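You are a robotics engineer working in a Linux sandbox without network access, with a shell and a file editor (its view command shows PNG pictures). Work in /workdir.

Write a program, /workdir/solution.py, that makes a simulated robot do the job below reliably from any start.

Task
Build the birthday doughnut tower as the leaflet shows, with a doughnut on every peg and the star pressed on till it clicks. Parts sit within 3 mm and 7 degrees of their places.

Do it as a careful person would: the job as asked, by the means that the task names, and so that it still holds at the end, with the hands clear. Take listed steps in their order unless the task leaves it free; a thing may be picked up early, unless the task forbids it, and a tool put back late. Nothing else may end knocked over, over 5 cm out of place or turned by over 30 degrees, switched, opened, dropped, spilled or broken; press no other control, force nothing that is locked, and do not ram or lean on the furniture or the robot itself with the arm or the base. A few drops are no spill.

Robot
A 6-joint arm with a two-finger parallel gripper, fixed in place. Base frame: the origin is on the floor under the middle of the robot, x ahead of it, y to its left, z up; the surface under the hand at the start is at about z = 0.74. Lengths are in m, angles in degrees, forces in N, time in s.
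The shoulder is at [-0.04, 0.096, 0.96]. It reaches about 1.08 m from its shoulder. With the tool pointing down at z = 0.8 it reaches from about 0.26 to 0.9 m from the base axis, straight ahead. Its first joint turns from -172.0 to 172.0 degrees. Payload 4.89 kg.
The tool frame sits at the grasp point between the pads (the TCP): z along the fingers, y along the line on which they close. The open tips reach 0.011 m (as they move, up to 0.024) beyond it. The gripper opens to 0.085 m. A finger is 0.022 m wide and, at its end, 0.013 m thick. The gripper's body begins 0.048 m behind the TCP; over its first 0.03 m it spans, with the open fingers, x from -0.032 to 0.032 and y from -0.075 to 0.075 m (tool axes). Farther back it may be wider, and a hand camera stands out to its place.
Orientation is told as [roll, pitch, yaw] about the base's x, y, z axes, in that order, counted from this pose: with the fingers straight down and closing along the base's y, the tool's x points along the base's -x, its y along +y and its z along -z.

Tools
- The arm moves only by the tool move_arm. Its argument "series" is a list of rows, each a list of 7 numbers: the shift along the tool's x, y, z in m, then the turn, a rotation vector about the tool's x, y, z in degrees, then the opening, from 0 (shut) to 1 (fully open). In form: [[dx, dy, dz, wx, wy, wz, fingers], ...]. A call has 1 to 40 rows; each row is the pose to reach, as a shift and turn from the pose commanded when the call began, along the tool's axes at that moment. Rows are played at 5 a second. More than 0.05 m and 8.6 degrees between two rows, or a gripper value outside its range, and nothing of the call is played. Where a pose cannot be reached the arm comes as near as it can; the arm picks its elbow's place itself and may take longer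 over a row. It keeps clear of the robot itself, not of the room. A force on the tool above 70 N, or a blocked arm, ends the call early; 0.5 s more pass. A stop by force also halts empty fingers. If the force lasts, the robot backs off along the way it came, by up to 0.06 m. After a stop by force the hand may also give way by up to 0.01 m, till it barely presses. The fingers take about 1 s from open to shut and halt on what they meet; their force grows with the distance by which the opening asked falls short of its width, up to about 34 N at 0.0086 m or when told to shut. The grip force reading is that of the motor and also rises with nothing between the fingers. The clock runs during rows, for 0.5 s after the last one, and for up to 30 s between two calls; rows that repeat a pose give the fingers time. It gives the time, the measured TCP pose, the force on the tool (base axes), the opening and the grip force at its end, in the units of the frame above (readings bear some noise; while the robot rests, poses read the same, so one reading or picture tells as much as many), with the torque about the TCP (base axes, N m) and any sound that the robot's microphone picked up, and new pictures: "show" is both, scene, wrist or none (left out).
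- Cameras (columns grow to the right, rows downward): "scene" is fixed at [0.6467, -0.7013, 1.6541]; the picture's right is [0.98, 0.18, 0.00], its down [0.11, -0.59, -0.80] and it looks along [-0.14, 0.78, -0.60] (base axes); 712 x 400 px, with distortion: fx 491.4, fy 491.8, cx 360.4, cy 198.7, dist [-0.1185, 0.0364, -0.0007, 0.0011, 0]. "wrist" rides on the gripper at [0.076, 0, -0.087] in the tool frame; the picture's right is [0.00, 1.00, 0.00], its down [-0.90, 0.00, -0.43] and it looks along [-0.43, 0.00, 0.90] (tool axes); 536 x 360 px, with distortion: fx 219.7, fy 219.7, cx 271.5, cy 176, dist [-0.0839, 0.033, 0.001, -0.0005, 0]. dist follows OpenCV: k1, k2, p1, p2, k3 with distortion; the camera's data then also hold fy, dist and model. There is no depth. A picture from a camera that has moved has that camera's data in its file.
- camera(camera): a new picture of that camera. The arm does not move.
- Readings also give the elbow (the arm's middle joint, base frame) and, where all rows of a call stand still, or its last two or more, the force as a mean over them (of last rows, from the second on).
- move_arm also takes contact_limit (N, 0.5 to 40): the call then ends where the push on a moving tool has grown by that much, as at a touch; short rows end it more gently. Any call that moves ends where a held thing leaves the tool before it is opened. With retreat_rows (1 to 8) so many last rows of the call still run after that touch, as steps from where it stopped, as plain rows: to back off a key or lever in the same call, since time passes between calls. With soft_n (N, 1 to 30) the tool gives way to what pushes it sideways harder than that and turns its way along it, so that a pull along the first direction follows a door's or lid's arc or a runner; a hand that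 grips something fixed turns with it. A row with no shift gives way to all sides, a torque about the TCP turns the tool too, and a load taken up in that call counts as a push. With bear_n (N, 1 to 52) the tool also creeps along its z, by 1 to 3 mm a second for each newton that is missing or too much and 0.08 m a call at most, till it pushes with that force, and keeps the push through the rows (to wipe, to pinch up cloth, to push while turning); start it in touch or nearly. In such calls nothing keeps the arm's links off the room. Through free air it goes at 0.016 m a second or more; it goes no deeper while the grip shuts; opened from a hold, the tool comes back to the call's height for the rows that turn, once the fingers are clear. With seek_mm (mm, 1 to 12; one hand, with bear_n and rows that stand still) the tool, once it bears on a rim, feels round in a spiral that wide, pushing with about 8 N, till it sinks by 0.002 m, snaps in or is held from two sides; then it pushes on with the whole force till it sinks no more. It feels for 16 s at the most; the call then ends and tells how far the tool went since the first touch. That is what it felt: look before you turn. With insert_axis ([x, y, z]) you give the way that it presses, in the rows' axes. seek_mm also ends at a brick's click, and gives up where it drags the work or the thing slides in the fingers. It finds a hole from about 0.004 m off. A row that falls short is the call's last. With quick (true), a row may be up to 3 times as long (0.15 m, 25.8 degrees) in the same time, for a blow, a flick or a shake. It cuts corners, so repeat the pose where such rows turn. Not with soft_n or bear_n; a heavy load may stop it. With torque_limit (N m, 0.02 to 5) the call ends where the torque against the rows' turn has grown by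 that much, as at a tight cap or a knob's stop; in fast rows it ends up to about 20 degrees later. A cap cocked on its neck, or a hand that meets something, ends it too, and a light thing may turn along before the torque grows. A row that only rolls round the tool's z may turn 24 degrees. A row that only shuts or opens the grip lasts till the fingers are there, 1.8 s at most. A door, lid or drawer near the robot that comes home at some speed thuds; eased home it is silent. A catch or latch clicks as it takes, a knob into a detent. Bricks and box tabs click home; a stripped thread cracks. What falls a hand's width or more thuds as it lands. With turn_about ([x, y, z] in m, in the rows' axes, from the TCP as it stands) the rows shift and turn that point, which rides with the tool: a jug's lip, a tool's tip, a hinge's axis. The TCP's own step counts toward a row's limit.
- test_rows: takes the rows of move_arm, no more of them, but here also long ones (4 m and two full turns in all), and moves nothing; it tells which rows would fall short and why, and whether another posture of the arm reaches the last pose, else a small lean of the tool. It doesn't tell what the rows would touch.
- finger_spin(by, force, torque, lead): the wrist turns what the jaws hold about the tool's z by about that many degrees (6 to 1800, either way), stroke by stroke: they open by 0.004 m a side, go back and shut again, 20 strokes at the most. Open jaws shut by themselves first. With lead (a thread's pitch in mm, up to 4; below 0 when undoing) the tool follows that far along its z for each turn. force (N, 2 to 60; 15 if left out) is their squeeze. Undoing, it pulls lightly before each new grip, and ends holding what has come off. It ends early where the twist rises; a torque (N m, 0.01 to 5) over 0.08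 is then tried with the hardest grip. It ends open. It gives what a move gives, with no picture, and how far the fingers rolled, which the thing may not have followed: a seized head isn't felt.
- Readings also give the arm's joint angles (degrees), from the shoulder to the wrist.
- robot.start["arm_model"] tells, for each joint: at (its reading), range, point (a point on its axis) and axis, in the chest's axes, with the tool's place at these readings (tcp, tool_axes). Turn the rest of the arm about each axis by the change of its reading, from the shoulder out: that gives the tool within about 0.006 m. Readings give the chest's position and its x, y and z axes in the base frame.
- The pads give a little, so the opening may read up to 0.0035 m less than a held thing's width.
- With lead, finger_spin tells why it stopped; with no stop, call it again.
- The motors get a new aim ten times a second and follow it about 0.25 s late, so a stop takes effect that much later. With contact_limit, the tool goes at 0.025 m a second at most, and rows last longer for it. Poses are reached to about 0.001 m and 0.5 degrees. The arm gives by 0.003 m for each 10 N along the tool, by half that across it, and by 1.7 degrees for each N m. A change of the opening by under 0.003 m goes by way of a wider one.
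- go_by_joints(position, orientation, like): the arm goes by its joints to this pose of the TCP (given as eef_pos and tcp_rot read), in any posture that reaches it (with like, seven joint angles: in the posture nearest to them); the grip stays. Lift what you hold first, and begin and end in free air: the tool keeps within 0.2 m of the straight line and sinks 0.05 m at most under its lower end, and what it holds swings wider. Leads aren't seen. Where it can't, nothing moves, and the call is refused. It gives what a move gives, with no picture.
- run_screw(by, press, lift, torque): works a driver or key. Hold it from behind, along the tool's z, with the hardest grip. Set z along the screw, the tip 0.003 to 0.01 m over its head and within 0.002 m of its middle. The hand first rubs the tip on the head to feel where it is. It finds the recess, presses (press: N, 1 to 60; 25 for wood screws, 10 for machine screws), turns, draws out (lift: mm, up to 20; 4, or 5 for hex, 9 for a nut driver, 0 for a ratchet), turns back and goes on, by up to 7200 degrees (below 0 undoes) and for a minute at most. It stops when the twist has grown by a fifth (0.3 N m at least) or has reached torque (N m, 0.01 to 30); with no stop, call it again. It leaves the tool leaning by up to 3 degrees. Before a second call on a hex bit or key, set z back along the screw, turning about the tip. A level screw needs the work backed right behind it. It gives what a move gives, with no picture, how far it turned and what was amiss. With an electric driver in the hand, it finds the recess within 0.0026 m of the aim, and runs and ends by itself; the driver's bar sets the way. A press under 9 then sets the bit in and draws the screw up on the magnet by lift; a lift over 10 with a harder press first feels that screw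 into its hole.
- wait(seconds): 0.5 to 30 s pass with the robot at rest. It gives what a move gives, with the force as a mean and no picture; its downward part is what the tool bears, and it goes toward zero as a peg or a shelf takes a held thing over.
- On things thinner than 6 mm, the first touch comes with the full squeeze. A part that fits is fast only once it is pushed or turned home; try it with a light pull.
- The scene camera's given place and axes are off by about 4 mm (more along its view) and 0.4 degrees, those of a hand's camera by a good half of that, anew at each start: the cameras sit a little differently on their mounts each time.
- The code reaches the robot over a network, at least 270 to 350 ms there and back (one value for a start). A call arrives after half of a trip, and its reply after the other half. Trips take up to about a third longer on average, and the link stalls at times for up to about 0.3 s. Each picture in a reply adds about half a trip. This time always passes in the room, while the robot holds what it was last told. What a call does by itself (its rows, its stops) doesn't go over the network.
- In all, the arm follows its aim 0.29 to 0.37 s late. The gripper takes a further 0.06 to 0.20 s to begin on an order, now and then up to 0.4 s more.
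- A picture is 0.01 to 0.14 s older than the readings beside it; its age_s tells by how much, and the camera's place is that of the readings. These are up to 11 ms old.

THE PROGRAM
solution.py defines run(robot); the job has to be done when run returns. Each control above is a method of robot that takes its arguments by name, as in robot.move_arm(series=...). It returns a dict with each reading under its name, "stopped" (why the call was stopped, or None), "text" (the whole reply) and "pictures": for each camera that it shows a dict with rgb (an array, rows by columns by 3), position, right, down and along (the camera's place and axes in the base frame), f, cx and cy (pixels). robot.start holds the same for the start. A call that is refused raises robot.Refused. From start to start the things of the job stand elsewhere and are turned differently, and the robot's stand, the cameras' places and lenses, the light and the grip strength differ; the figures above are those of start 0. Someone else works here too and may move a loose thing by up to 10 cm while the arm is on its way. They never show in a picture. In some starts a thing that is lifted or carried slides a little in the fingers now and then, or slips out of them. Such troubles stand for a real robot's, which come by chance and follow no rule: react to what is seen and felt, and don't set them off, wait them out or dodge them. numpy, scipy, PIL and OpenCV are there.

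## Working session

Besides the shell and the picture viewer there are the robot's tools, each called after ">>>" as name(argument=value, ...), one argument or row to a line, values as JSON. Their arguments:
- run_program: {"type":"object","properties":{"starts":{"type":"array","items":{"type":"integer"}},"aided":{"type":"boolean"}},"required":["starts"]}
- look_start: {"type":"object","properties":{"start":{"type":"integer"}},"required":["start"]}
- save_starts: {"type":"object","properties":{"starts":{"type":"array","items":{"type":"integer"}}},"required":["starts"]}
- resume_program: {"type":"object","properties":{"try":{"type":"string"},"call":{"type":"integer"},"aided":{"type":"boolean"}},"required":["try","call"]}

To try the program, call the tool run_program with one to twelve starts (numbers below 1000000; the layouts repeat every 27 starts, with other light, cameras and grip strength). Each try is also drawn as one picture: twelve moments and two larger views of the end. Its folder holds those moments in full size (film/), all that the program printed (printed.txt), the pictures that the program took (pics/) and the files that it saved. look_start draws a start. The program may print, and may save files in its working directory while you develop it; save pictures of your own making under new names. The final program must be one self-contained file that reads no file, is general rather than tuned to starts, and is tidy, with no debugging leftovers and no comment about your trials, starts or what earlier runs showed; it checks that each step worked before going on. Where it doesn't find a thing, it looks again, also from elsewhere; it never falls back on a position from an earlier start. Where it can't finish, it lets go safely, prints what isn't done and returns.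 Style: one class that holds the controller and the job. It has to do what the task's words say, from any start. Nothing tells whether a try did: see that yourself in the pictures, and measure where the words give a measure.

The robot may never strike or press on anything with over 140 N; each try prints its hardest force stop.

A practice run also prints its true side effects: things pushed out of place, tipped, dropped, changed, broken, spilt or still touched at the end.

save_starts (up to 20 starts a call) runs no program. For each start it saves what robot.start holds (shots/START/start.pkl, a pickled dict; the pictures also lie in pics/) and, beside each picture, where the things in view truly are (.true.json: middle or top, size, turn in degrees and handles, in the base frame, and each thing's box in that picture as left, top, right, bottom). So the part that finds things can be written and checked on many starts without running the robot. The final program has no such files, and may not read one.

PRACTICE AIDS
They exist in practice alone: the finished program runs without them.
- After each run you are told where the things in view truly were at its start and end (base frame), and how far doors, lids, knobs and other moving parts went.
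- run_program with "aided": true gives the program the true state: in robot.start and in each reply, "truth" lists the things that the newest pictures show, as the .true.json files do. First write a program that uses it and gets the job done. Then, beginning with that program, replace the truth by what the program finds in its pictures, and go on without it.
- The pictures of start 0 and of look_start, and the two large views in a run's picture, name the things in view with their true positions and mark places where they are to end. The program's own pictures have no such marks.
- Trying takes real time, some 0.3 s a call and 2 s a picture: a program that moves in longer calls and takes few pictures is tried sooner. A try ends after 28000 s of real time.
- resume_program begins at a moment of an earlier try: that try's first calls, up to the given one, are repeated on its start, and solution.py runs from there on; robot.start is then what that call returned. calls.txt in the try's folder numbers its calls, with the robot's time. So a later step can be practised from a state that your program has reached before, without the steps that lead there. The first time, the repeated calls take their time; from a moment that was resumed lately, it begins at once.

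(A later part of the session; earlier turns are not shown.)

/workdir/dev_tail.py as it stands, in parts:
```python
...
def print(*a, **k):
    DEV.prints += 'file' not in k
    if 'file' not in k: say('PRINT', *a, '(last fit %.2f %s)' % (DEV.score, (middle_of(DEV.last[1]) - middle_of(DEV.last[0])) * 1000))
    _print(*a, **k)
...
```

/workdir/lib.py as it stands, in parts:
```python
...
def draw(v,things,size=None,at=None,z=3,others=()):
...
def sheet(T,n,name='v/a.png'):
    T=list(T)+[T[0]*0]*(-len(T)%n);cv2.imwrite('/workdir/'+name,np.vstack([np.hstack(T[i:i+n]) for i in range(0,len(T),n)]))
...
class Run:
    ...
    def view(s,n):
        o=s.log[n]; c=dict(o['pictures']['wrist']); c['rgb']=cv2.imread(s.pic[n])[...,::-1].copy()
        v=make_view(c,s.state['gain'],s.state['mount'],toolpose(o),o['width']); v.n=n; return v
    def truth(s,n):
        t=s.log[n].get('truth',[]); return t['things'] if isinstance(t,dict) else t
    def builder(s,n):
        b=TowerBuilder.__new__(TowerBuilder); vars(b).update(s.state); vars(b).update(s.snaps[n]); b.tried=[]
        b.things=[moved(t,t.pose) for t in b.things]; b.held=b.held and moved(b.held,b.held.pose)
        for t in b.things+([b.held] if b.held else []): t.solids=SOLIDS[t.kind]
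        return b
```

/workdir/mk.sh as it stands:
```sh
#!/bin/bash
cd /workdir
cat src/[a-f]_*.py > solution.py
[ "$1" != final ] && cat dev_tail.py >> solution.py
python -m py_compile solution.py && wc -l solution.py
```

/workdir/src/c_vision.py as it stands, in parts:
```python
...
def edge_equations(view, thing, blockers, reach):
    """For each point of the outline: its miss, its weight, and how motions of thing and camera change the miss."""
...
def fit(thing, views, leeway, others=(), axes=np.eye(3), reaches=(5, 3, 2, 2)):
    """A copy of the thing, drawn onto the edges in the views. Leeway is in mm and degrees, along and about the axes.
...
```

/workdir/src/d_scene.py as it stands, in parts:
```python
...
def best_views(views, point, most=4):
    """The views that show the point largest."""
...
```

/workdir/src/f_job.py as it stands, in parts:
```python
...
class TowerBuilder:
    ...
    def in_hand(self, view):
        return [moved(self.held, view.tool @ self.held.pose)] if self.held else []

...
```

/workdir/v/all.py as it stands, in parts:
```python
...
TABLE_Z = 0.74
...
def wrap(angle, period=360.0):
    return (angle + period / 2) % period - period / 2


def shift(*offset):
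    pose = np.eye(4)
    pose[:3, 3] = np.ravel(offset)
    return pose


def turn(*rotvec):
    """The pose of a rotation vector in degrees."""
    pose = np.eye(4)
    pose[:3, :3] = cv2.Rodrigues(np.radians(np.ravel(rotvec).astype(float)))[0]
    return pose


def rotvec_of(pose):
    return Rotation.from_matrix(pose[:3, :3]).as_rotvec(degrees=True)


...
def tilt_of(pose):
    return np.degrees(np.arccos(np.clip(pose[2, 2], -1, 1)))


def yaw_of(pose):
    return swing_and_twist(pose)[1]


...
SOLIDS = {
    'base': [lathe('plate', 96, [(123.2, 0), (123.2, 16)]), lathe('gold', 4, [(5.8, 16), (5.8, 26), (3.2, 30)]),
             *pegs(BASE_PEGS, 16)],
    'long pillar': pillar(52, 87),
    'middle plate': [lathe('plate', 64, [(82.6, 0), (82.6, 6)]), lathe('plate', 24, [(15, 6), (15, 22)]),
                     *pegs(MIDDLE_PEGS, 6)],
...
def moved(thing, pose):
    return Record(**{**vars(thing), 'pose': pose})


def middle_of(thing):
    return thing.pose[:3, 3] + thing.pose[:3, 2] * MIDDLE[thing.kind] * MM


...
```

```bash
cd /workdir && awk '/plan white/{f=1} f' runs/015_start40/dev.txt | cut -c1-170 | head -70; for s in 26 45 48; do echo == $s; grep -B5 -A7 -E "PRINT S" runs/015_start$s/dev.txt | cut -c1-170; done | head -150
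```

```text
419  1193   64 plan white [177.2 584.7 757.3] cost 0.0+0.0+0.0 w 55/71/64 tilts 0 0 tcp [ 0.   0.  24.7]
422  1204   64   standoff score 0.85 [-0.3  0.3 -0.5] 
426  1214   64   grip w 55.2 d [ 0.   0.  -0.2] [ 0.  -0.1  0. ] score 0.30 
428  1222   65   grip w 55.2 d [-0.  -0.   0.3] [ 0. -0. -0.] score 0.20 
428  1222   65   tower True score 0.87 [-0.2 -0.1]
430  1230   65   lower 3 N: 0.2 [0.3 0.3] [-0.2, 0.8, 1.0]
430  1230   65   centred after 0 [0.4 0.4 0.1]
434  1237   65   sits True white 0 [0.6 0.  1.7] tilt 0 yaw -10.2 score 0.72 
434  1237   65 plan white [176.8 689.3 757.6] cost 0.0+0.0+0.3 w 55/71/64 tilts 0 0 tcp [ 0.   0.  24.7]
437  1246   65   standoff score 0.82 [-0.2  0.  -0. ] 
441  1255   65   grip w 55.6 d [ 0.  -0.   0.6] [-0.  -0.2  0. ] score 0.25 
443  1263   65   grip w 55.6 d [-0. -0.  4.] [-0.  -0.1 -0. ] score 0.34 
445  1266   65   grip w 55.6 d [ 0. -0. -0.] [-0.  -0.3  0. ] score 0.33 
445  1266   66   tower True score 0.86 [-0.2 -0.3]
447  1273   66   lower 3 N: 0.5 [ 0.5 -0.2] [-0.9, 0.3, 2.3]
447  1273   66   centred after 0 [ 0.7 -0.1  0.3]
451  1280   66   sits True white 1 [-0.1 -0.1  1.2] tilt 0 yaw -10.7 score 0.96 
457  1299   66   tower True score 0.85 [-0.   0.2]
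457  1299   66   tower True score 0.77 [ 0.1 -0.1]
457  1299   66   sits False white 0 [ 1.2  1.4 -1.6] tilt 7 yaw -10.1 score 0.73 
457  1299   66   NOT CONFIRMED white score 0.68
457  1299   66   sits True white 1 [ 0.  -0.4  0.4] tilt 0 yaw -7.7 score 0.74 
463  1318   73 stock [459, 461, 463] [417.1 447. ] lacking {}
463  1318   73     white [540.7 402.  769.5] tilt 80 score 0.58 
469  1346   78 stock [465, 467, 469] [540.7 402. ] lacking {}
469  1346   78     white [450.1 415.7 786.7] tilt 43 score 0.46 
469  1346   79 plan white [450.1 415.7 786.7] NONE
469  1346   80 plan white [450.1 415.7 786.7] NONE
469  1346   81 plan white [450.1 415.7 786.7] NONE
469  1346   81 PRINT Setback: no way to grasp the white was found. (last fit 0.00 [-0.  0.  0.])
475  1376   88 stock [471, 473, 475] [450.1 415.7] lacking {'white': 1}
481  1403   92 stock [477, 479, 481] [450.1 415.7] lacking {}
481  1403   92     white [501.3 374.3 937.9] tilt 77 score 0.66 
481  1403   94 plan white [501.3 374.3 937.9] NONE
481  1403   94 plan white [501.3 374.3 937.9] cost 0.0+1.6+0.0 w 55/71/64 tilts 77 0 tcp [ 0.   0.  24.7]
483  1416   95 PRINT Setback: the white is not where it was. (last fit 0.19 [-1.2 -1.6 -0. ])
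490  1443  100 stock [486, 488, 490] [501.3 374.3] lacking {'white': 1}
497  1472  106 stock [492, 495, 497] [501.3 374.3] lacking {}
497  1472  106     star [511.3 170.7 776.3] tilt 0 score 0.71 
497  1472  106     white [549.3 515.  904. ] tilt 76 score 0.84 
503  1497  113 stock [499, 501, 503] [549.3 515. ] lacking {}
503  1497  113     white [417.  447.9 891.1] tilt 0 score 0.81 
503  1497  113   sits True white 0 [ 0.7 -0.6  1.1] tilt 0 yaw -42.3 score 0.81 
509  1524  113   tower True score 0.78 [ 0. -1.]
509  1524  114   tower True score 0.76 [ 0.1 -0.3]
509  1524  114   sits True white 1 [-0.2 -0.2  0.5] tilt 0 yaw -8.0 score 0.76 
509  1524  114   sits True white 0 [ 0.3 -0.1  0.3] tilt 0 yaw -41.6 score 0.68 
509  1524  115 plan star [511.3 170.7 776.3] cost 0.0+0.2+0.6 w 6/22/15 tilts 0 0 tcp [ 0.   0.  58.4]
512  1535  115   standoff score 0.56 [ 0.2 -0.1  0. ] 
516  1544  115   grip w 6.0 d [-0.  -0.  -0.3] [ 0. -0. -0.] score 0.07 
518  1551  115   grip w 6.0 d [-0.   0.  -0.1] [ 0. -0. -0.] score 0.14 
518  1551  115   tower True score 0.84 [ 0.1 -0.8]
520  1557  115 HEARD snap
520  1557  115   lower 3 N: -0.1 [0.2 0.3] [-0.3, -0.1, 1.2]
521  1559  115   lower 15 N: -0.1 [0.3 0.4] [1.0, 0.1, 6.0]
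525  1566  115   sits True star 0 [-0.6  0.1 -0.3] tilt 0 yaw 0.9 score 0.49 
531  1586  116   tower True score 0.74 [ 0.1 -0.5]
531  1586  116   tower True score 0.84 [-0.2 -0.5]
531  1586  116   sits True star 0 [-0.2  0.1 -0.5] tilt 0 yaw 0.3 score 0.61 
531  1586  116 PRINT The tower is built, and the star has clicked. (last fit 0.61 [ 0.3 -0.1  0.1])
532  1589  116 END
== 26
202   586   51   grip w 55.3 d [-0.2 -0.  -0.5] [-0.   0.2  0. ] score 0.12 ERR [-0.8  0.2 -0.3] tilt 0/0
202   586   51   tower True score 0.53 [-0.  -1.3]
204   591   51   lower 3 N: 0.5 [-1.  -0.2] [-0.1, 0.8, 1.1]
206   593   51   centred after 2 [0.1 0.4 0.3]
210   600   51   NOT CONFIRMED chocolate score 0.68
210   600   51 PRINT Setback: the chocolate does not seem to sit in its place. (last fit 0.68 [-0.  -0.1 -0.1])
216   617   51 stock [212, 214, 216] [609.8 368. ] lacking {}
216   617   51     chocolate [609.6 369.  768.5] tilt 0 score 0.69 ERR [ 0.6 -0.   1.2] tilt 0/0
216   617   51   sits True chocolate 5 [ 0.8 -0.5  0.8] tilt 0 yaw -15.5 score 0.69 ERR [ 0.6 -0.   1.2] tilt 0/0
222   633   51   tower True score 0.74 [-0.5 -0. ]
222   633   52   tower True score 0.71 [ 0.2 -0.2]
222   633   52   sits True chocolate 1 [-0.3  0.7  0.5] tilt 0 yaw -19.3 score 0.69 ERR [ 0.4 -0.1  1. ] tilt 0/0
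222   633   52   sits True chocolate 6 [-1.2  0.2  0.4] tilt 0 yaw -18.0 score 0.67 ERR [ 1.  -0.   0.8] tilt 0/0
--
334   917   60   sits True short pillar 0 [-1.1 -0.1  0.1] tilt 0 yaw 0.9 score 0.81 ERR [ 0.5 -0.9  0.8] tilt 0/0 yaw 1.3
340   938   60   tower True score 0.82 [-0.4 -0.1]
340   938   60   tower True score 0.80 [ 0.4 -0.2]
340   938   60   sits True short pillar 0 [-1.  -0.5 -0.4] tilt 0 yaw -1.0 score 0.58 ERR [ 0.8 -0.6  0.3] tilt 0/0 yaw -0.5
340   938   61 plan top plate [698.  124.5 793.9] cost 0.0+0.0+0.1 w 10/26/19 tilts 0 0 tcp [ 0.   0.  58.5]
342   945   61 PRINT Setback: the top plate is not where it was. (last fit 0.13 [3.8 1.2 0.1])
348   967   69 stock [344, 346, 348] [698.  124.5] lacking {}
348   967   69     star [606.6  94.8 785.9] tilt 0 score 0.84 
348   967   69     top plate [748.7  93.  793.8] tilt 0 score 0.89 ERR [0.7 0.  1.3] tilt 0/0
348   967   69 plan top plate [748.7  93.  793.8] cost 0.0+0.0+0.1 w 10/26/19 tilts 0 0 tcp [ 0.   0.  58.5]
351   985   70   standoff score 0.93 [ 0.6 -0.1 -0.2] ERR [ 1.2 -0.1  1.1] tilt 0/0
355   993   70   grip w 10.0 d [-0.1  0.   0.5] [ 0.  -0.6  0. ] score 0.08 ERR [-1.1 -0.3  0. ] tilt 0/0
357   999   70   grip w 10.0 d [ 0.1 -0.   0.3] [-0.   0.3  0. ] score 0.20 ERR [-0.9  0.5  0.1] tilt 0/0
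== 45
 81   270   39     pink [159.7 741.5 756.9] tilt 0 score 0.84 ERR [ 0.7 -0.5  1.5] tilt 0/0
 81   270   39     pink [252.6 607.5 757. ] tilt 0 score 0.84 ERR [0.6 0.5 1.6] tilt 0/0
 81   270   39     chocolate [212.  689.2 756.7] tilt 0 score 0.75 ERR [1.  0.2 1.3] tilt 0/0
 81   270   39 plan chocolate [212.  689.2 756.7] cost 0.0+0.1+0.0 w 55/71/64 tilts 0 0 tcp [ 0.   0.  24.7]
 84   280   39   standoff score 0.78 [ 0.   0.6 -1. ] ERR [1.1 0.9 0.3] tilt 0/0
 86   286   39 PRINT Setback: the fingers met something on the way to the chocolate. (last fit 0.78 [ 0.   0.6 -1. ])
 92   307   41 stock [88, 90, 92] [212.  689.2] lacking {}
 92   307   41     pink [264.3 741.7 756.6] tilt 0 score 0.86 
 92   307   41     pink [159.6 741.6 756.7] tilt 0 score 0.84 ERR [ 0.6 -0.4  1.4] tilt 0/0
 92   307   41     pink [252.7 607.6 756.9] tilt 0 score 0.82 ERR [0.7 0.6 1.5] tilt 0/0
 92   307   41     chocolate [149.6 671.4 756.4] tilt 0 score 0.76 ERR [ 0.6 -0.6  1.1] tilt 0/0
 92   307   41 plan chocolate [149.6 671.4 756.4] cost 0.0+0.0+0.0 w 55/71/64 tilts 0 0 tcp [ 0.   0.  24.7]
 95   318   41   standoff score 0.77 [ 0.2  0.3 -1. ] ERR [ 0.8 -0.2  0. ] tilt 1/0
== 48
143   428   45   tower True score 0.81 [ 0.1 -0.4]
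145   433   45   lower 3 N: -0.1 [0.8 0.1] [-0.3, -1.0, 0.5]
146   434   45   centred after 1 [-0.3  0.4  0.3]
150   441   45   sits True chocolate 3 [-0.5  0.1 -0.4] tilt 0 yaw 1.1 score 0.77 ERR [ 0.5 -0.6 -0.3] tilt 0/0
150   441   45 plan chocolate [258.1 817.1 755.5] cost 0.0+0.0+0.0 w 55/71/64 tilts 0 0 tcp [ 0.   0.  24.7]
152   448   45 PRINT Setback: the chocolate is not where it was. (last fit 0.80 [-4.3  0.2 -0.9])
158   469   45 stock [154, 156, 158] [258.1 817.1] lacking {}
158   469   45     white [208.6 723.3 756.5] tilt 0 score 0.87 
158   469   45     pink [365.2 775.5 756.2] tilt 0 score 0.87 
158   469   45     chocolate [253.8 816.5 755.9] tilt 0 score 0.74 ERR [-0.2 -0.5  0.5] tilt 0/0
158   469   45 plan chocolate [253.8 816.5 755.9] cost 0.0+0.1+0.0 w 55/71/64 tilts 0 0 tcp [ 0.   0.  24.7]
161   478   46   standoff score 0.75 [ 0.2  0.3 -0.5] ERR [-0.  -0.2  0. ] tilt 0/0
165   488   46 PRINT Setback: the fingers did not get the chocolate. (last fit 0.75 [ 0.2  0.3 -0.5])
171   508   47 stock [167, 169, 171] [253.8 816.5] lacking {}
171   508   47     white [208.4 723.3 756.7] tilt 0 score 0.87 
171   508   47     pink [365.1 775.4 756.2] tilt 0 score 0.87 
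171   508   47     chocolate [197.4 810.  756. ] tilt 0 score 0.73 ERR [ 0.4 -1.   0.7] tilt 0/0
171   508   47 plan chocolate [197.4 810.  756. ] cost 0.0+0.1+0.0 w 55/71/64 tilts 0 0 tcp [ 0.   0.  24.7]
174   518   47   standoff score 0.80 [-0.1  0.2 -0.9] ERR [ 0.3 -0.8 -0.3] tilt 0/0
178   528   48   grip w 55.3 d [-0.  -0.  -0.6] [-0.   0.1 -0. ] score 0.15 ERR [ 0.7 -0.5  0.8] tilt 0/0
--
260   753   54   sits True middle plate 0 [-1.1 -0.2 -0.4] tilt 0 yaw -0.2 score 0.83 ERR [-0.4 -0.7 -0.4] tilt 0/0 yaw -0.2
266   775   54   tower True score 0.89 [ 0.2 -0.4]
266   775   54   tower True score 0.90 [ 0.4 -0.6]
266   775   55   sits True middle plate 0 [-1.2 -0.1  0.1] tilt 0 yaw -0.3 score 0.96 ERR [-0.3 -0.8  0.1] tilt 0/0 yaw -0.3
266   775   55 plan pink [317.5 619.3 755.8] cost 0.0+0.2+0.0 w 55/71/64 tilts 0 0 tcp [ 0.   0.  24.7]
269   786   55 PRINT Setback: the pink is not where it was. (last fit 0.83 [-4.9 -0.5  0.2])
275   806   55 stock [271, 273, 275] [317.5 619.3] lacking {}
275   806   55     white [230.  574.3 756.6] tilt 0 score 0.88 
275   806   55     pink [312.7 618.7 756.1] tilt 0 score 0.85 ERR [-0.3 -0.3  0.8] tilt 0/0
275   806   55 plan pink [312.7 618.7 756.1] cost 0.0+0.2+0.0 w 55/71/64 tilts 0 0 tcp [ 0.   0.  24.7]
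278   814   56   standoff score 0.83 [ 0.3 -0.2 -0. ] ERR [ 0.  -0.5  0.7] tilt 0/0
282   823   56   grip w 54.4 d [0.  0.  0.5] [ 0.  -0.2  0. ] score 0.08 ERR [-1.1 -0.1  0.2] tilt 0/0
284   830   56   grip w 54.4 d [ 0.1 -0.   1. ] [-0.  -0.4 -0. ] score 0.14 ERR [-0.1  0.3  0.9] tilt 0/1
284   830   56   tower True score 0.86 [ 0.2 -0.4]
286   834   56   lower 3 N: -1.3 [0.9 0.6] [0.5, 0.0, 1.1]
286   834   56   centred after 0 [ 0.5  0.3 -0.6]
290   841   56   sits True pink 2 [-0.8  0.4  0.3] tilt 0 yaw -7.6 score 0.86 ERR [ 0.5 -0.5  0.4] tilt 0/0
290   841   56 plan pink [108.4 723.9 756.4] cost 0.0+0.5+0.0 w 55/71/64 tilts 0 0 tcp [ 0.   0.  24.7]
292   848   56 PRINT Setback: the pink is not where it was. (last fit 0.84 [-4.8 -0.3 -0.3])
298   870   57 stock [294, 296, 298] [108.4 723.9] lacking {}
298   870   57     pink [103.5 723.4 756.1] tilt 0 score 0.85 ERR [-0.5 -0.6  0.7] tilt 0/0
298   870   57     white [208.  723.2 756.4] tilt 0 score 0.85 
298   870   57 plan pink [103.5 723.4 756.1] cost 0.5+0.1+0.0 w 55/71/64 tilts 0 0 tcp [ 0.   0.  27.2]
302   882   57   standoff score 0.82 [ 0.6 -0.1  0.1] ERR [ 0.1 -0.7  0.8] tilt 0/0
306   891   57   grip w 54.9 d [0.  0.  0.3] [ 0.  -0.2 -0. ] score 0.08 ERR [-0.5  0.  -0. ] tilt 0/0
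308   898   57   grip w 54.9 d [ 0.1 -0.   0.1] [ 0.  -0.3  0. ] score 0.10 ERR [ 0.8 -0.2  0. ] tilt 0/0
```

```bash
cd /workdir && cat > t33.py <<'EOF'
from lib import *
r=Run('015_start25')
ns=sorted(r.snaps)[:12]
views=[r.view(n) for n in ns]
base=r.state['things'][0]
sheet([draw(v,[base],560,z=2) for v in views[8:]]+[draw(v,[base],560,z=2) for v in best_views(views[:8],middle_of(base))[:2]],3)
for a in range(0,90,3):
    t=moved(base,shift(0,0,TABLE_Z-base.pose[2,3])@base.pose@turn(0,0,a))
    print(a, '%.2f'%fit(t,views[8:],(3,3,1,0,0,2)).score, '%.2f'%fit(t,best_views(views[:8],middle_of(base)),(3,3,1,0,0,2)).score)
EOF
OMP_NUM_THREADS=1 python t33.py
```

```text
0 0.53 0.61
3 0.52 0.62
6 0.52 0.61
9 0.51 0.61
12 0.51 0.61
15 0.51 0.61
18 0.52 0.60
21 0.52 0.60
24 0.89 0.80
27 0.89 0.80
30 0.89 0.80
33 0.89 0.80
36 0.61 0.80
39 0.52 0.60
42 0.51 0.60
45 0.51 0.60
48 0.51 0.61
51 0.51 0.61
54 0.51 0.61
57 0.52 0.61
60 0.53 0.61
63 0.54 0.61
66 0.54 0.61
69 0.92 0.82
72 0.92 0.82
75 0.92 0.82
78 0.92 0.82
81 0.68 0.62
84 0.55 0.61
87 0.53 0.61
```

View /workdir/v/a.png

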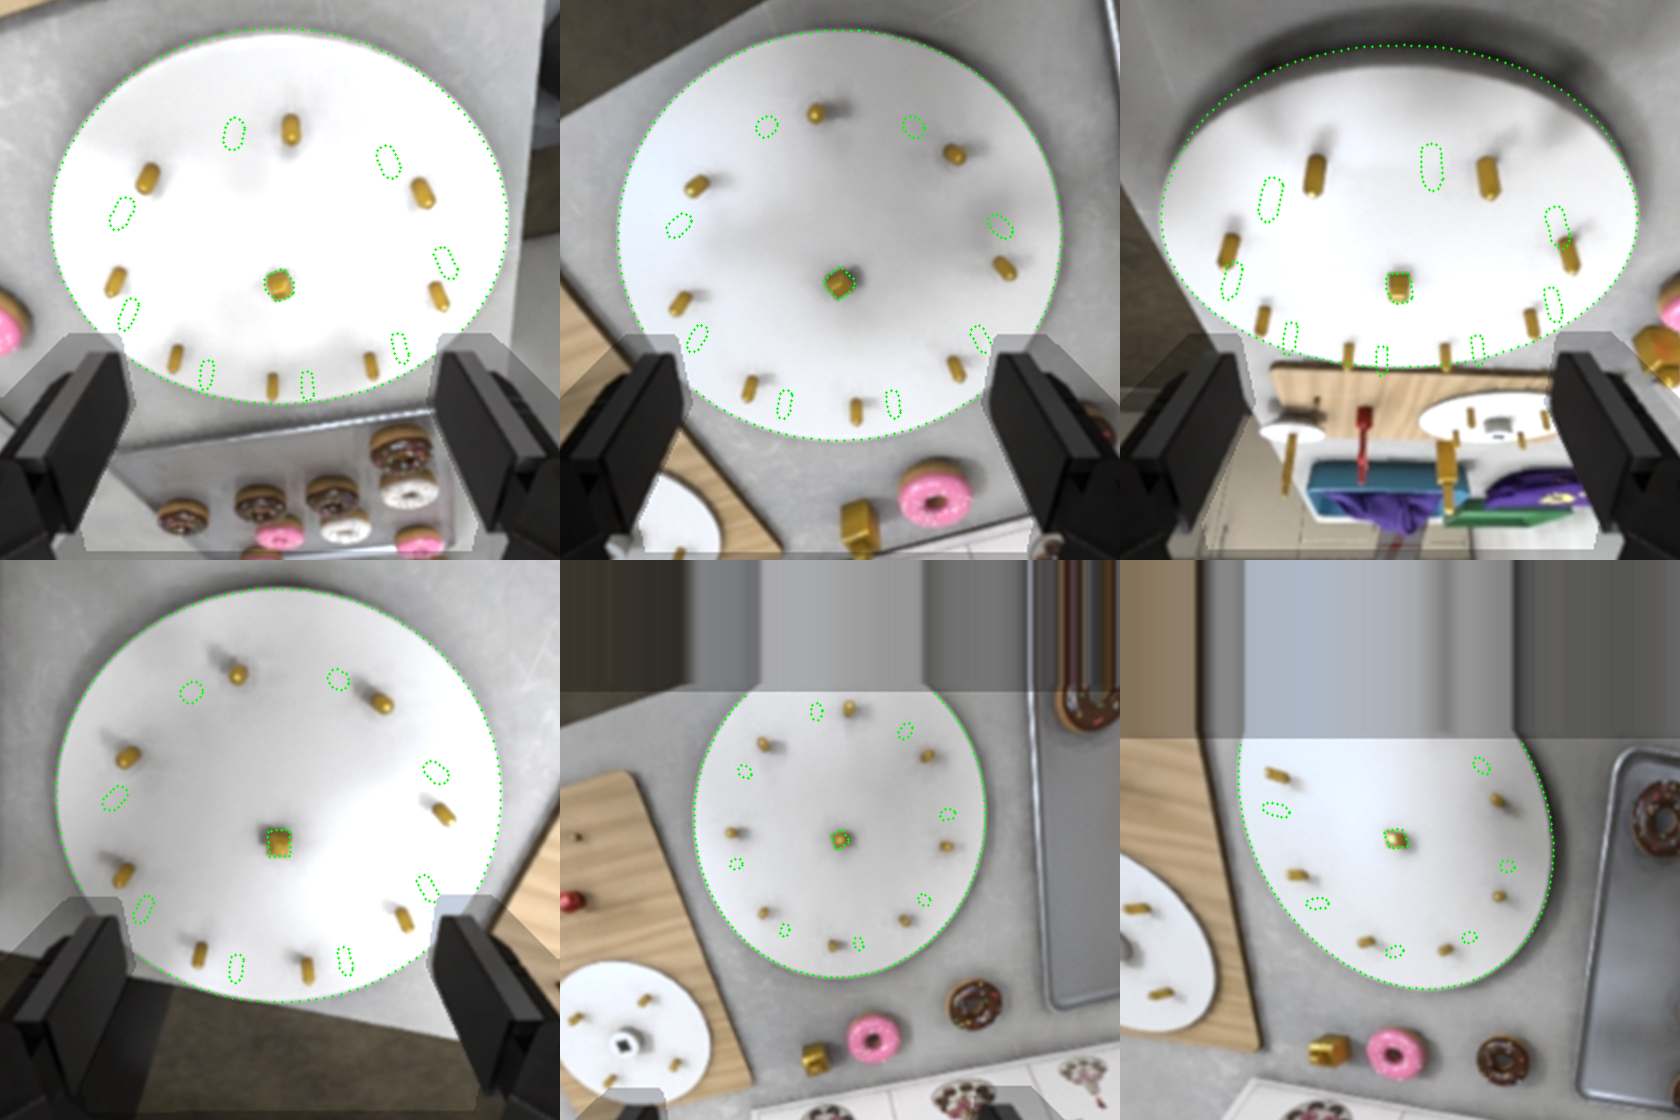

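```bash
cd /workdir && cat > t34.py <<'EOF'
from lib import *
for d in sorted(glob.glob('runs/01[45]_start*')):
    r=Run(d[5:]); ns=sorted(r.snaps)[:12]
    views=[r.view(n) for n in ns[8:]]
    base=r.snaps[sorted(r.snaps)[12]]['things'][0]; base.solids=SOLIDS['base']
    if d.endswith('start25'): base=fit(moved(base,shift(0,0,-.002)@base.pose@turn(0,0,74)),views,(3,3,1,0,0,2))
    out=[]
    for a in (0,45):
        t=moved(base,base.pose@turn(0,0,a)); out.append(fit(t,views,(0,0,0,0,0,0)).score)
    for a in (0,45):
        t=moved(base,base.pose@turn(0,0,a)); t.solids=t.solids[1:2]; out.append(fit(t,views,(1,1,0,0,0,0)).score)
    for a in (0,45):
        t=moved(base,base.pose@turn(0,0,a)); t.solids=t.solids[1:2]; t=fit(t,views,(1,1,0,0,0,0))
        E=np.vstack([edge_equations(v,t,(),3) for v in views]); out.append(np.sqrt((E[:,1]*np.minimum(E[:,0]**2,4)).sum()/E[:,1].sum()))
    t=moved(base,base.pose@turn(0,0,22.5)); t.solids=t.solids[1:2]; t=fit(t,views,(1,1,0,0,0,30),reaches=(3,3,2,2,2,2))
    print(d,np.array(out),'%.1f'%wrap(yaw_of(t.pose)-yaw_of(base.pose),90))
EOF
OMP_NUM_THREADS=1 python t34.py
```

```text
runs/014_start10 [0.92 0.9  0.79 0.4  0.26 1.3 ] 0.7
runs/014_start14 [0.93 0.9  0.88 0.43 0.22 1.28] 0.1
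runs/014_start15 [0.95 0.92 0.87 0.46 0.43 1.3 ] 0.9
runs/014_start16 [0.9  0.88 0.83 0.52 0.34 1.17] -0.0
runs/014_start17 [0.93 0.9  0.85 0.49 0.32 1.32] 0.6
runs/014_start19 [0.94 0.92 0.86 0.45 0.27 1.29] 0.2
runs/014_start22 [0.95 0.92 0.85 0.44 0.37 1.25] -0.8
runs/014_start23 [0.92 0.89 0.87 0.51 0.25 1.14] -0.5
runs/014_start28 [0.92 0.89 0.88 0.48 0.31 1.23] -0.4
runs/014_start3 [0.94 0.91 0.87 0.45 0.28 1.21] 0.3
runs/014_start6 [0.89 0.86 0.75 0.39 0.43 1.22] -2.8
runs/014_start9 [0.93 0.91 0.84 0.45 0.43 1.29] -0.1
runs/015_start135 [0.85 0.83 0.75 0.44 0.45 1.31] -0.2
runs/015_start25 [0.92 0.9  0.76 0.41 0.38 1.4 ] 1.3
runs/015_start26 [0.89 0.87 0.79 0.46 0.41 1.24] -3.4
runs/015_start38 [0.94 0.92 0.85 0.5  0.35 1.24] -0.3
runs/015_start40 [0.92 0.9  0.83 0.48 0.25 1.25] 0.1
runs/015_start41 [0.91 0.88 0.78 0.41 0.33 1.3 ] -0.1
runs/015_start42 [0.94 0.91 0.87 0.48 0.4  1.27] 0.8
runs/015_start44 [0.94 0.91 0.84 0.44 0.43 1.28] 0.8
runs/015_start45 [0.93 0.9  0.82 0.42 0.27 1.28] 1.0
runs/015_start48 [0.94 0.91 0.84 0.49 0.29 1.16] 0.4
runs/015_start51 [0.91 0.89 0.8  0.49 0.24 1.14] 0.0
runs/015_start55 [0.92 0.89 0.87 0.44 0.36 1.28] 0.9
```

```bash
cd /workdir && cat > t35.py <<'EOF'
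from lib import *
ims=[]
for name in ('015_start41','015_start55','014_start28','014_start14'):
    r=Run(name)
    for n,sn in r.snaps.items():
        if sn['held'] and sn['held'].kind=='star' and sn['width']>.01:
            b=r.builder(n); v=r.view(n); h=b.in_hand(v)[0]
            res=[]
            for a in (-12,-6,0,6,12):
                t=moved(h,h.pose@turn(0,0,a))
                t=fit(t,[v],(0.5,0.5,0.5,0.3,0.3,8),axes=h.pose[:3,:3],reaches=(4,3,2,2))
                res.append('%.1f(%.2f)'%(rotvec_of(np.linalg.inv(h.pose)@t.pose)[2],t.score))
            print(name,n,'tilt %.0f'%tilt_of(h.pose),res)
            ims.append(draw(v,[h],400,z=4))
    print(''.join(l for l in open(r.dir+'/dev.txt') if 'sits' in l and 'star' in l)[:300])
sheet(ims,4)
EOF
OMP_NUM_THREADS=1 python t35.py
```

```text
015_start41 485 tilt 81 ['-5.4(0.80)', '-1.0(0.81)', '0.8(0.81)', '4.3(0.81)', '6.0(0.80)']
015_start41 488 tilt 0 ['-6.0(0.51)', '2.3(0.53)', '5.0(0.53)', '5.7(0.54)', '7.8(0.53)']
495  1407   91   sits False star 0 [-0.5 -0.8  0.4] tilt 0 yaw 8.0 score 0.84 
501  1429   92   sits False star 0 [-0.5 -0.8 -0.2] tilt 0 yaw 9.1 score 0.60 
521  1475   93   sits False star 0 [-0.1  0.7 -0.8] tilt 0 yaw 0.5 score 0.44 
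527  1494   94   sits False star 0 [-0.   0.7 -0.1] tilt 0 yaw 
015_start55 60 tilt 77 ['-8.7(0.26)', '-0.2(0.73)', '-0.1(0.72)', '-0.1(0.72)', '6.5(0.25)']
015_start55 62 tilt 96 ['-9.6(0.20)', '-0.2(0.71)', '-0.2(0.71)', '-0.2(0.71)', '7.9(0.20)']
015_start55 492 tilt 96 ['-9.4(0.83)', '-7.6(0.82)', '-2.5(0.82)', '7.8(0.81)', '10.3(0.82)']
015_start55 495 tilt 0 ['-11.3(0.94)', '-10.3(0.94)', '-9.4(0.94)', '11.9(0.92)', '13.2(0.91)']
502  1398   83   sits True star 0 [-0.3 -1.3  0.1] tilt 0 yaw -0.5 score 0.89 
508  1418   84   sits True star 0 [-0.2 -1.4  0.1] tilt 0 yaw -0.5 score 0.67 

014_start28 61 tilt 78 ['-9.7(0.79)', '-5.0(0.80)', '-1.0(0.78)', '5.4(0.76)', '11.1(0.76)']
014_start28 64 tilt 96 ['-12.5(0.76)', '-7.1(0.74)', '0.8(0.75)', '5.8(0.75)', '11.7(0.77)']
014_start28 465 tilt 97 ['-11.5(0.80)', '-6.4(0.78)', '-2.5(0.79)', '5.6(0.82)', '12.8(0.82)']
014_start28 468 tilt 0 ['-11.4(0.84)', '-5.0(0.81)', '0.3(0.80)', '3.7(0.82)', '10.8(0.82)']
475  1330  114   sits True star 0 [ 0.7 -1.4 -0.5] tilt 0 yaw 1.4 score 0.89 
481  1351  114   sits True star 0 [ 0.9 -0.6 -0. ] tilt 0 yaw 1.2 score 0.66 

014_start14 462 tilt 80 ['-3.0(0.86)', '-1.4(0.86)', '-0.3(0.86)', '0.6(0.86)', '1.4(0.86)']
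014_start14 464 tilt 0 ['-7.6(0.56)', '-2.4(0.57)', '1.0(0.61)', '4.9(0.60)', '10.8(0.55)']
471  1374  115   sits True star 0 [ 0.6 -0.   0.3] tilt 0 yaw 0.9 score 0.88 
477  1397  116   sits True star 0 [ 0.9  0.  -0.3] tilt 0 yaw 0.6 score 0.61 
```

```bash
cd /workdir && awk '/plan star/{f=1} f' runs/015_start42/dev.txt | cut -c1-150; tail -22 runs/015_start42/calls.txt | cut -c1-150; python - <<'EOF'
from lib import *
r=Run('015_start42')
for n in range(466,475):
    a=r.log[n]['args']; print(n,len(a['series']),np.array(a['series'][-1])*[1e3,1e3,1e3,1,1,1,1],{k:v for k,v in a.items() if k!='series'},r.log[n]['tcp_rot'],r.log[n]['eef_pos'],r.log[n].get('joint angles'))
EOF
```

```text
459  1243   68 plan star [620.1 222.  785.1] cost 0.0+0.1+0.6 w 6/22/15 tilts 0 0 tcp [ 0.   0.  58.4]
462  1254   69   standoff score 0.80 [-0.1 -0.   0. ] 
466  1262   69   grip w 5.8 d [ 0.  -0.   0.9] [-0.   0.1 -0. ] score 0.11 
468  1269   69   grip w 5.8 d [ 0.  -0.   0.9] [-0.   0.1 -0. ] score 0.14 
468  1269   69   tower True score 0.84 [-0.2  0.1]
470  1276   69 HEARD snap
470  1276   69   lower 3 N: -1.5 [-0.  -0.4] [0.6, 0.7, 0.3]
471  1277   69   lower 15 N: -1.5 [ 0.2 -0.3] [-0.7, -0.7, 4.9]
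475  1284   69   sits True star 0 [ 0.4 -0.4 -0.6] tilt 0 yaw 0.4 score 0.46 
481  1303   70   tower True score 0.71 [-0.1  0.1]
481  1303   70   tower True score 0.86 [-0.2  0.5]
481  1303   70   sits True star 0 [ 0.5 -0.4 -0.2] tilt 0 yaw 0.1 score 0.67 
481  1303   70 PRINT The tower is built, and the star has clicked. (last fit 0.67 [ 0.  -0.1 -0. ])
482  1306   70 END
461 1251.9 s move_arm
462 1253.8 s move_arm
463 1257.4 s move_arm
464 1258.9 s move_arm
465 1260.8 s move_arm
466 1262.1 s move_arm
467 1268.0 s move_arm
468 1269.3 s move_arm
469 1271.1 s move_arm
470 1275.5 s move_arm
471 1276.8 s move_arm
472 1278.8 s move_arm
473 1280.5 s move_arm
474 1282.4 s move_arm
475 1283.7 s move_arm
476 1288.3 s move_arm
477 1289.7 s move_arm
478 1295.1 s move_arm
479 1296.5 s move_arm
480 1302.0 s move_arm
481 1303.4 s move_arm
482 1306.1 s move_arm
466 2 [ 0.  0.  0.  0. -0.  0.  0.] {'show': 'wrist'} [0.0, 0.0, -19.7] [0.6203, 0.2222, 0.8322] [8.8, 27.5, 0.0, 104.5, 132.0, 90.0, 28.5]
467 23 [ 158.79  114.47 -202.67    0.03   -0.09   25.33    0.  ] {} [0.1, -0.1, -44.8] [0.5088, 0.3832, 1.0349] [27.4, 12.9, 0.0, 91.6, 104.6, 90.1, 72.2]
468 2 [ 0. -0.  0.  0. -0. -0.  0.] {'show': 'wrist'} [0.1, -0.1, -44.8] [0.5089, 0.3832, 1.035] [27.4, 12.9, 0.0, 91.6, 104.6, 90.1, 72.2]
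469 2 [-0.    0.05  4.09  0.03 -0.07  0.04  0.  ] {} [0.1, -0.1, -44.8] [0.5088, 0.3833, 1.0305] [27.4, 13.0, 0.0, 92.0, 105.2, 90.1, 72.2]
470 17 [ 0.14  0.01 47.   -0.    0.   -0.    0.  ] {'contact_limit': 3} [0.1, -0.2, -44.8] [0.509, 0.3828, 0.9865] [27.4, 14.9, 0.0, 96.5, 111.5, 90.1, 72.1]
471 2 [ 0.01  0.    2.45 -0.    0.   -0.    0.  ] {'contact_limit': 15} [0.1, -0.2, -44.8] [0.5092, 0.3829, 0.9865] [27.4, 14.9, 0.0, 96.5, 111.5, 90.1, 72.2]
472 1 [ 0.    0.    0.   -0.    0.   -0.    0.17] {} [0.1, -0.2, -44.8] [0.5091, 0.3829, 0.9865] [27.4, 14.9, 0.0, 96.4, 111.5, 90.1, 72.1]
473 4 [ -0.06   0.   -20.    -0.     0.    -0.     0.17] {} [0.1, -0.2, -44.8] [0.5095, 0.3831, 1.0034] [27.4, 14.1, 0.0, 94.8, 109.1, 90.1, 72.2]
474 5 [ -0.19   0.   -65.    -0.     0.    -0.     0.17] {} [0.1, -0.2, -44.8] [0.5084, 0.383, 1.0686] [27.4, 11.8, 0.0, 87.8, 99.8, 90.1, 72.2]
```

```bash
cd /workdir && cat > solution.py <<'EOF'
def run(robot):
    def go(label, rows, **k):
        r = robot.move_arm(series=rows, **k)
        print(label, r['eef_pos'], r['tcp_rot'], r['wrist_force'], r['ft_torque'], r['width'], r.get('heard'), r['stopped'])
    go('turn', [[0, 0, 0, 0, 0, -a, 0] for a in (8, 16, 24, 32, 40, 40)])
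    go('lower', [[0, 0, 0.003 * k, 0, 0, 0, 0] for k in range(1, 17)], contact_limit=3)
    go('press', [[0, 0, 0.002 * k, 0, 0, 0, 0] for k in range(1, 3)], contact_limit=15)
    go('open', [[0, 0, 0, 0, 0, 0, 0.2]])
    go('up', [[0, 0, -0.01 * k, 0, 0, 0, 0.2] for k in (1, 2, 3, 4, 5, 6, 7, 8, 8)], show='both')
EOF
```

```text
(no output)
```

>>> resume_program(
  try="015_start42",
  call=469,
  aided=true,
)

```text
start 42: the program ran to its end; ended at 1271 s after 5 calls; force stops 0; side effects: none; picture: runs/016_start42/film.png
truly, at the start (base frame, m): round tower base middle [0.509, 0.382, 0.758], turned -45.0 degrees; long pillar middle [0.569, 0.553, 0.783], turned 167.0 degrees; middle plate middle [0.757, 0.255, 0.762], turned -45.0 degrees; short pillar middle [0.751, -0.012, 0.761], turned -67.0 degrees; top plate middle [0.808, 0.064, 0.779], turned 69.0 degrees; chocolate doughnut middle [0.196, 0.566, 0.755], turned -172.0 degrees; chocolate doughnut middle [0.196, 0.822, 0.751], turned 41.0 degrees; chocolate doughnut middle [0.53, 0.82, 0.751], turned 28.0 degrees; chocolate doughnut middle [0.431, 0.57, 0.755], turned -168.0 degrees; chocolate doughnut middle [0.301, 0.462, 0.755], turned -66.0 degrees; chocolate doughnut middle [0.297, 0.755, 0.755], turned -73.0 degrees; chocolate doughnut middle [0.196, 0.671, 0.755], turned -13.0 degrees; chocolate doughnut middle [0.427, 0.865, 0.751], turned 87.0 degrees; pink doughnut middle [0.144, 0.619, 0.755], turned 135.0 degrees; pink doughnut middle [0.353, 0.514, 0.755], turned 146.0 degrees; pink doughnut middle [0.343, 0.958, 0.751], turned -87.0 degrees
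truly, at the end (base frame, m): round tower base middle [0.509, 0.382, 0.758], turned -45.0 degrees; long pillar middle [0.472, 0.347, 0.768], turned 131.0 degrees; middle plate middle [0.481, 0.349, 0.793], turned -38.0 degrees; short pillar middle [0.751, -0.011, 0.761], turned -69.0 degrees; top plate middle [0.511, 0.389, 0.825], turned 136.0 degrees; chocolate doughnut middle [0.595, 0.345, 0.767], turned 98.0 degrees; chocolate doughnut middle [0.473, 0.468, 0.767], turned 16.0 degrees; chocolate doughnut middle [0.53, 0.82, 0.751], turned 28.0 degrees; chocolate doughnut middle [0.426, 0.417, 0.767], turned -118.0 degrees; chocolate doughnut middle [0.541, 0.3, 0.767], turned -136.0 degrees; chocolate doughnut middle [0.543, 0.468, 0.767], turned -60.0 degrees; pink doughnut middle [0.137, 0.628, 0.755], turned 134.0 degrees; pink doughnut middle [0.345, 0.52, 0.755], turned 145.0 degrees; pink doughnut middle [0.4, 0.677, 0.755], turned 156.0 degrees; white doughnut middle [0.508, 0.389, 0.815], turned -150.0 degrees; white doughnut middle [0.513, 0.39, 0.838], turned 179.0 degrees
turn [0.5115, 0.3825, 1.0132] [-0.2, 0.7, -6.0] [-0.3, -0.4, 0.3] [-0.01, -0.02, 0.01] 0.0181 None None
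lower [0.511, 0.3825, 0.9658] [-0.2, 0.7, -6.0] [-0.2, 0.4, -0.4] [-0.01, 0.01, -0.03] 0.0181 None None
press [0.5109, 0.3826, 0.9617] [-0.2, 0.7, -6.0] [1.0, -0.4, 0.3] [-0.01, -0.01, -0.03] 0.0181 None None
open [0.5109, 0.3825, 0.9618] [-0.2, 0.7, -6.0] [-0.5, -0.6, 0.2] [0.02, -0.02, -0.01] 0.0163 thud None
up [0.5114, 0.3825, 1.0413] [-0.2, 0.7, -6.0] [-0.2, -0.5, 0.4] [0.01, 0.05, 0.02] 0.0169 None None
```

```bash
cd /workdir && ./mk.sh; grep -nE "plan|standoff|PRINT|stock" runs/015_start48/dev.txt | head -40 | cut -c1-150; python - <<'EOF'
from lib import *
r=Run('015_start48')
last=None
for n in sorted(r.snaps):
    T=[t for t in r.truth(n) if np.linalg.norm(np.array(t['centre'][:2])-[.108,.725])<.02 or np.linalg.norm(np.array(t['centre'][:2])-[.317,.62])<.02]
    s=[(t['name'][:4],t['centre'][:2]) for t in T]
    if s and s!=last and n<200: print(n,s)
    last=s or last
for n in range(55,152):
    o=r.log[n]
    if np.linalg.norm(o['wrist_force'])>2.8 or o['stopped']: print(n,o['wrist_force'],o['eef_pos'],o['width'],o['stopped'] and o['stopped'][:30])
EOF
```

```text
1687 solution.py
1: 25    74   36 stock [3, 5, 7, 9, 11, 13, 15, 17, 19, 21, 23, 25] [413.5 421.3] lacking {}
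8: 31   122   38 stock [27, 29, 31] [527.8 295.5] lacking {}
11: 31   122   39 plan long pillar [525.9 294.7 782.1] cost 0.0+0.0+0.0 w 24/40/33 tilts 0 0 tcp [ 0.   0.  48.2]
12: 34   134   39   standoff score 0.73 [-0.2  0.1  0.2] ERR [-0.3 -1.2  0.8] tilt 0/0 yaw 0.7
22: 59   203   40 stock [55, 57, 59] [160.5 671.7] lacking {}
28: 59   203   40 plan chocolate [160.8 671.8 756. ] cost 0.5+0.1+0.0 w 55/71/64 tilts 0 0 tcp [ 0.   0.  27.2]
29: 62   213   41   standoff score 0.81 [ 0.   0.1 -0.5] ERR [-0.2 -0.2  0.1] tilt 1/0
36: 82   265   42 stock [78, 80, 82] [317.4 723.6] lacking {}
43: 82   265   42 plan chocolate [317.7 723.7 756. ] cost 0.0+0.0+0.0 w 55/71/64 tilts 0 0 tcp [ 0.   0.  24.7]
44: 85   276   42   standoff score 0.76 [ 0.   0.3 -0.7] ERR [ 0.7 -1.  -0.1] tilt 0/0
51: 97   303   42 plan chocolate [160.8 776.2 756. ] cost 0.0+0.6+0.0 w 55/66/64 tilts 0 0 tcp [ 0.   0.  24.7]
52:100   311   43   standoff score 0.78 [-0.2 -0.1 -0.4] ERR [-0.4 -0.9  0.2] tilt 0/0
59:113   341   43 plan chocolate [433.8 725.3 755.4] cost 0.0+0.1+0.0 w 55/71/64 tilts 0 0 tcp [ 0.   0.  24.7]
60:116   349   43   standoff score 0.75 [-0.4  0.2 -0.7] ERR [ 0.3 -0.5 -0.7] tilt 0/0
67:134   401   44 stock [130, 132, 134] [579.4 629.1] lacking {}
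69:134   401   44 plan chocolate [579.4 628.9 752.4] cost 0.0+0.0+0.0 w 55/71/64 tilts 0 0 tcp [ 0.   0.  24.7]
70:137   411   44   standoff score 0.74 [ 0.4  0.1 -0.8] ERR [ 0.7 -1.   0.2] tilt 0/0
77:150   441   45 plan chocolate [258.1 817.1 755.5] cost 0.0+0.0+0.0 w 55/71/64 tilts 0 0 tcp [ 0.   0.  24.7]
78:152   448   45 PRINT Setback: the chocolate is not where it was. (last fit 0.80 [-4.3  0.2 -0.9])
79:158   469   45 stock [154, 156, 158] [258.1 817.1] lacking {}
83:158   469   45 plan chocolate [253.8 816.5 755.9] cost 0.0+0.1+0.0 w 55/71/64 tilts 0 0 tcp [ 0.   0.  24.7]
84:161   478   46   standoff score 0.75 [ 0.2  0.3 -0.5] ERR [-0.  -0.2  0. ] tilt 0/0
85:165   488   46 PRINT Setback: the fingers did not get the chocolate. (last fit 0.75 [ 0.2  0.3 -0.5])
86:171   508   47 stock [167, 169, 171] [253.8 816.5] lacking {}
90:171   508   47 plan chocolate [197.4 810.  756. ] cost 0.0+0.1+0.0 w 55/71/64 tilts 0 0 tcp [ 0.   0.  24.7]
91:174   518   47   standoff score 0.80 [-0.1  0.2 -0.9] ERR [ 0.3 -0.8 -0.3] tilt 0/0
98:194   573   48 stock [189, 191, 194] [178.3 957. ] lacking {}
100:194   573   49 plan chocolate [178.5 958.2 751.8] cost 1.0+1.0+0.2 w 55/71/64 tilts 15 15 tcp [-4.1  0.  26.7]
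101:198   586   49   standoff score 0.79 [ 0.3  0.5 -0.6] ERR [ 0.9 -0.3 -0.2] tilt 1/0
108:216   635   50 stock [212, 214, 216] [399.1 927.8] lacking {}
110:216   635   50 plan chocolate [399.3 928.2 751.9] cost 1.9+0.3+0.5 w 55/71/64 tilts 30 30 tcp [-3.5  0.  27.6]
111:219   643   50   standoff score 0.82 [ 0.2  0.4 -0.9] ERR [ 0.5 -0.4 -0.3] tilt 1/0
128:244   711   53 stock [240, 242, 244] [736.5 370. ] lacking {}
130:244   711   54 plan middle plate [736.1 369.4 754.9] cost 0.0+0.1+0.0 w 30/46/39 tilts 0 0 tcp [ 0.   0.  33.2]
131:247   722   54   standoff score 0.98 [-0.   0.   0.3] ERR [ 0.1 -0.5  0.2] tilt 0/0 yaw -0.1
141:266   775   55 plan pink [317.5 619.3 755.8] cost 0.0+0.2+0.0 w 55/71/64 tilts 0 0 tcp [ 0.   0.  24.7]
142:269   786   55 PRINT Setback: the pink is not where it was. (last fit 0.83 [-4.9 -0.5  0.2])
143:275   806   55 stock [271, 273, 275] [317.5 619.3] lacking {}
146:275   806   55 plan pink [312.7 618.7 756.1] cost 0.0+0.2+0.0 w 55/71/64 tilts 0 0 tcp [ 0.   0.  24.7]
147:278   814   56   standoff score 0.83 [ 0.3 -0.2 -0. ] ERR [ 0.  -0.5  0.7] tilt 0/0
3 [('pink', [0.108, 0.725]), ('pink', [0.317, 0.62])]
120 [('pink', [0.104, 0.724]), ('pink', [0.313, 0.619])]
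70 [0.3, -0.7, 0.6] [0.4397, 0.5695, 0.7835] 0.0551 stopped in row 11: the force o
93 [-0.3, 0.6, 0.4] [0.3909, 0.5209, 0.7818] 0.055 stopped in row 11: the force o
108 [-0.6, 0.2, 0.9] [0.4406, 0.4038, 0.7815] 0.0552 stopped in row 11: the force o
117 [0.1, -0.2, 3.4] [0.4338, 0.7245, 0.7677] 0.0714 None
118 [2.9, 0.6, 8.4] [0.436, 0.7257, 0.7716] 0.0549 None
124 [0.4, -0.1, -0.1] [0.5568, 0.4517, 0.7842] 0.0549 stopped in row 11: the force o
145 [-0.3, -1.0, 0.5] [0.5089, 0.4038, 0.7805] 0.0548 stopped in row 11: the force o
```

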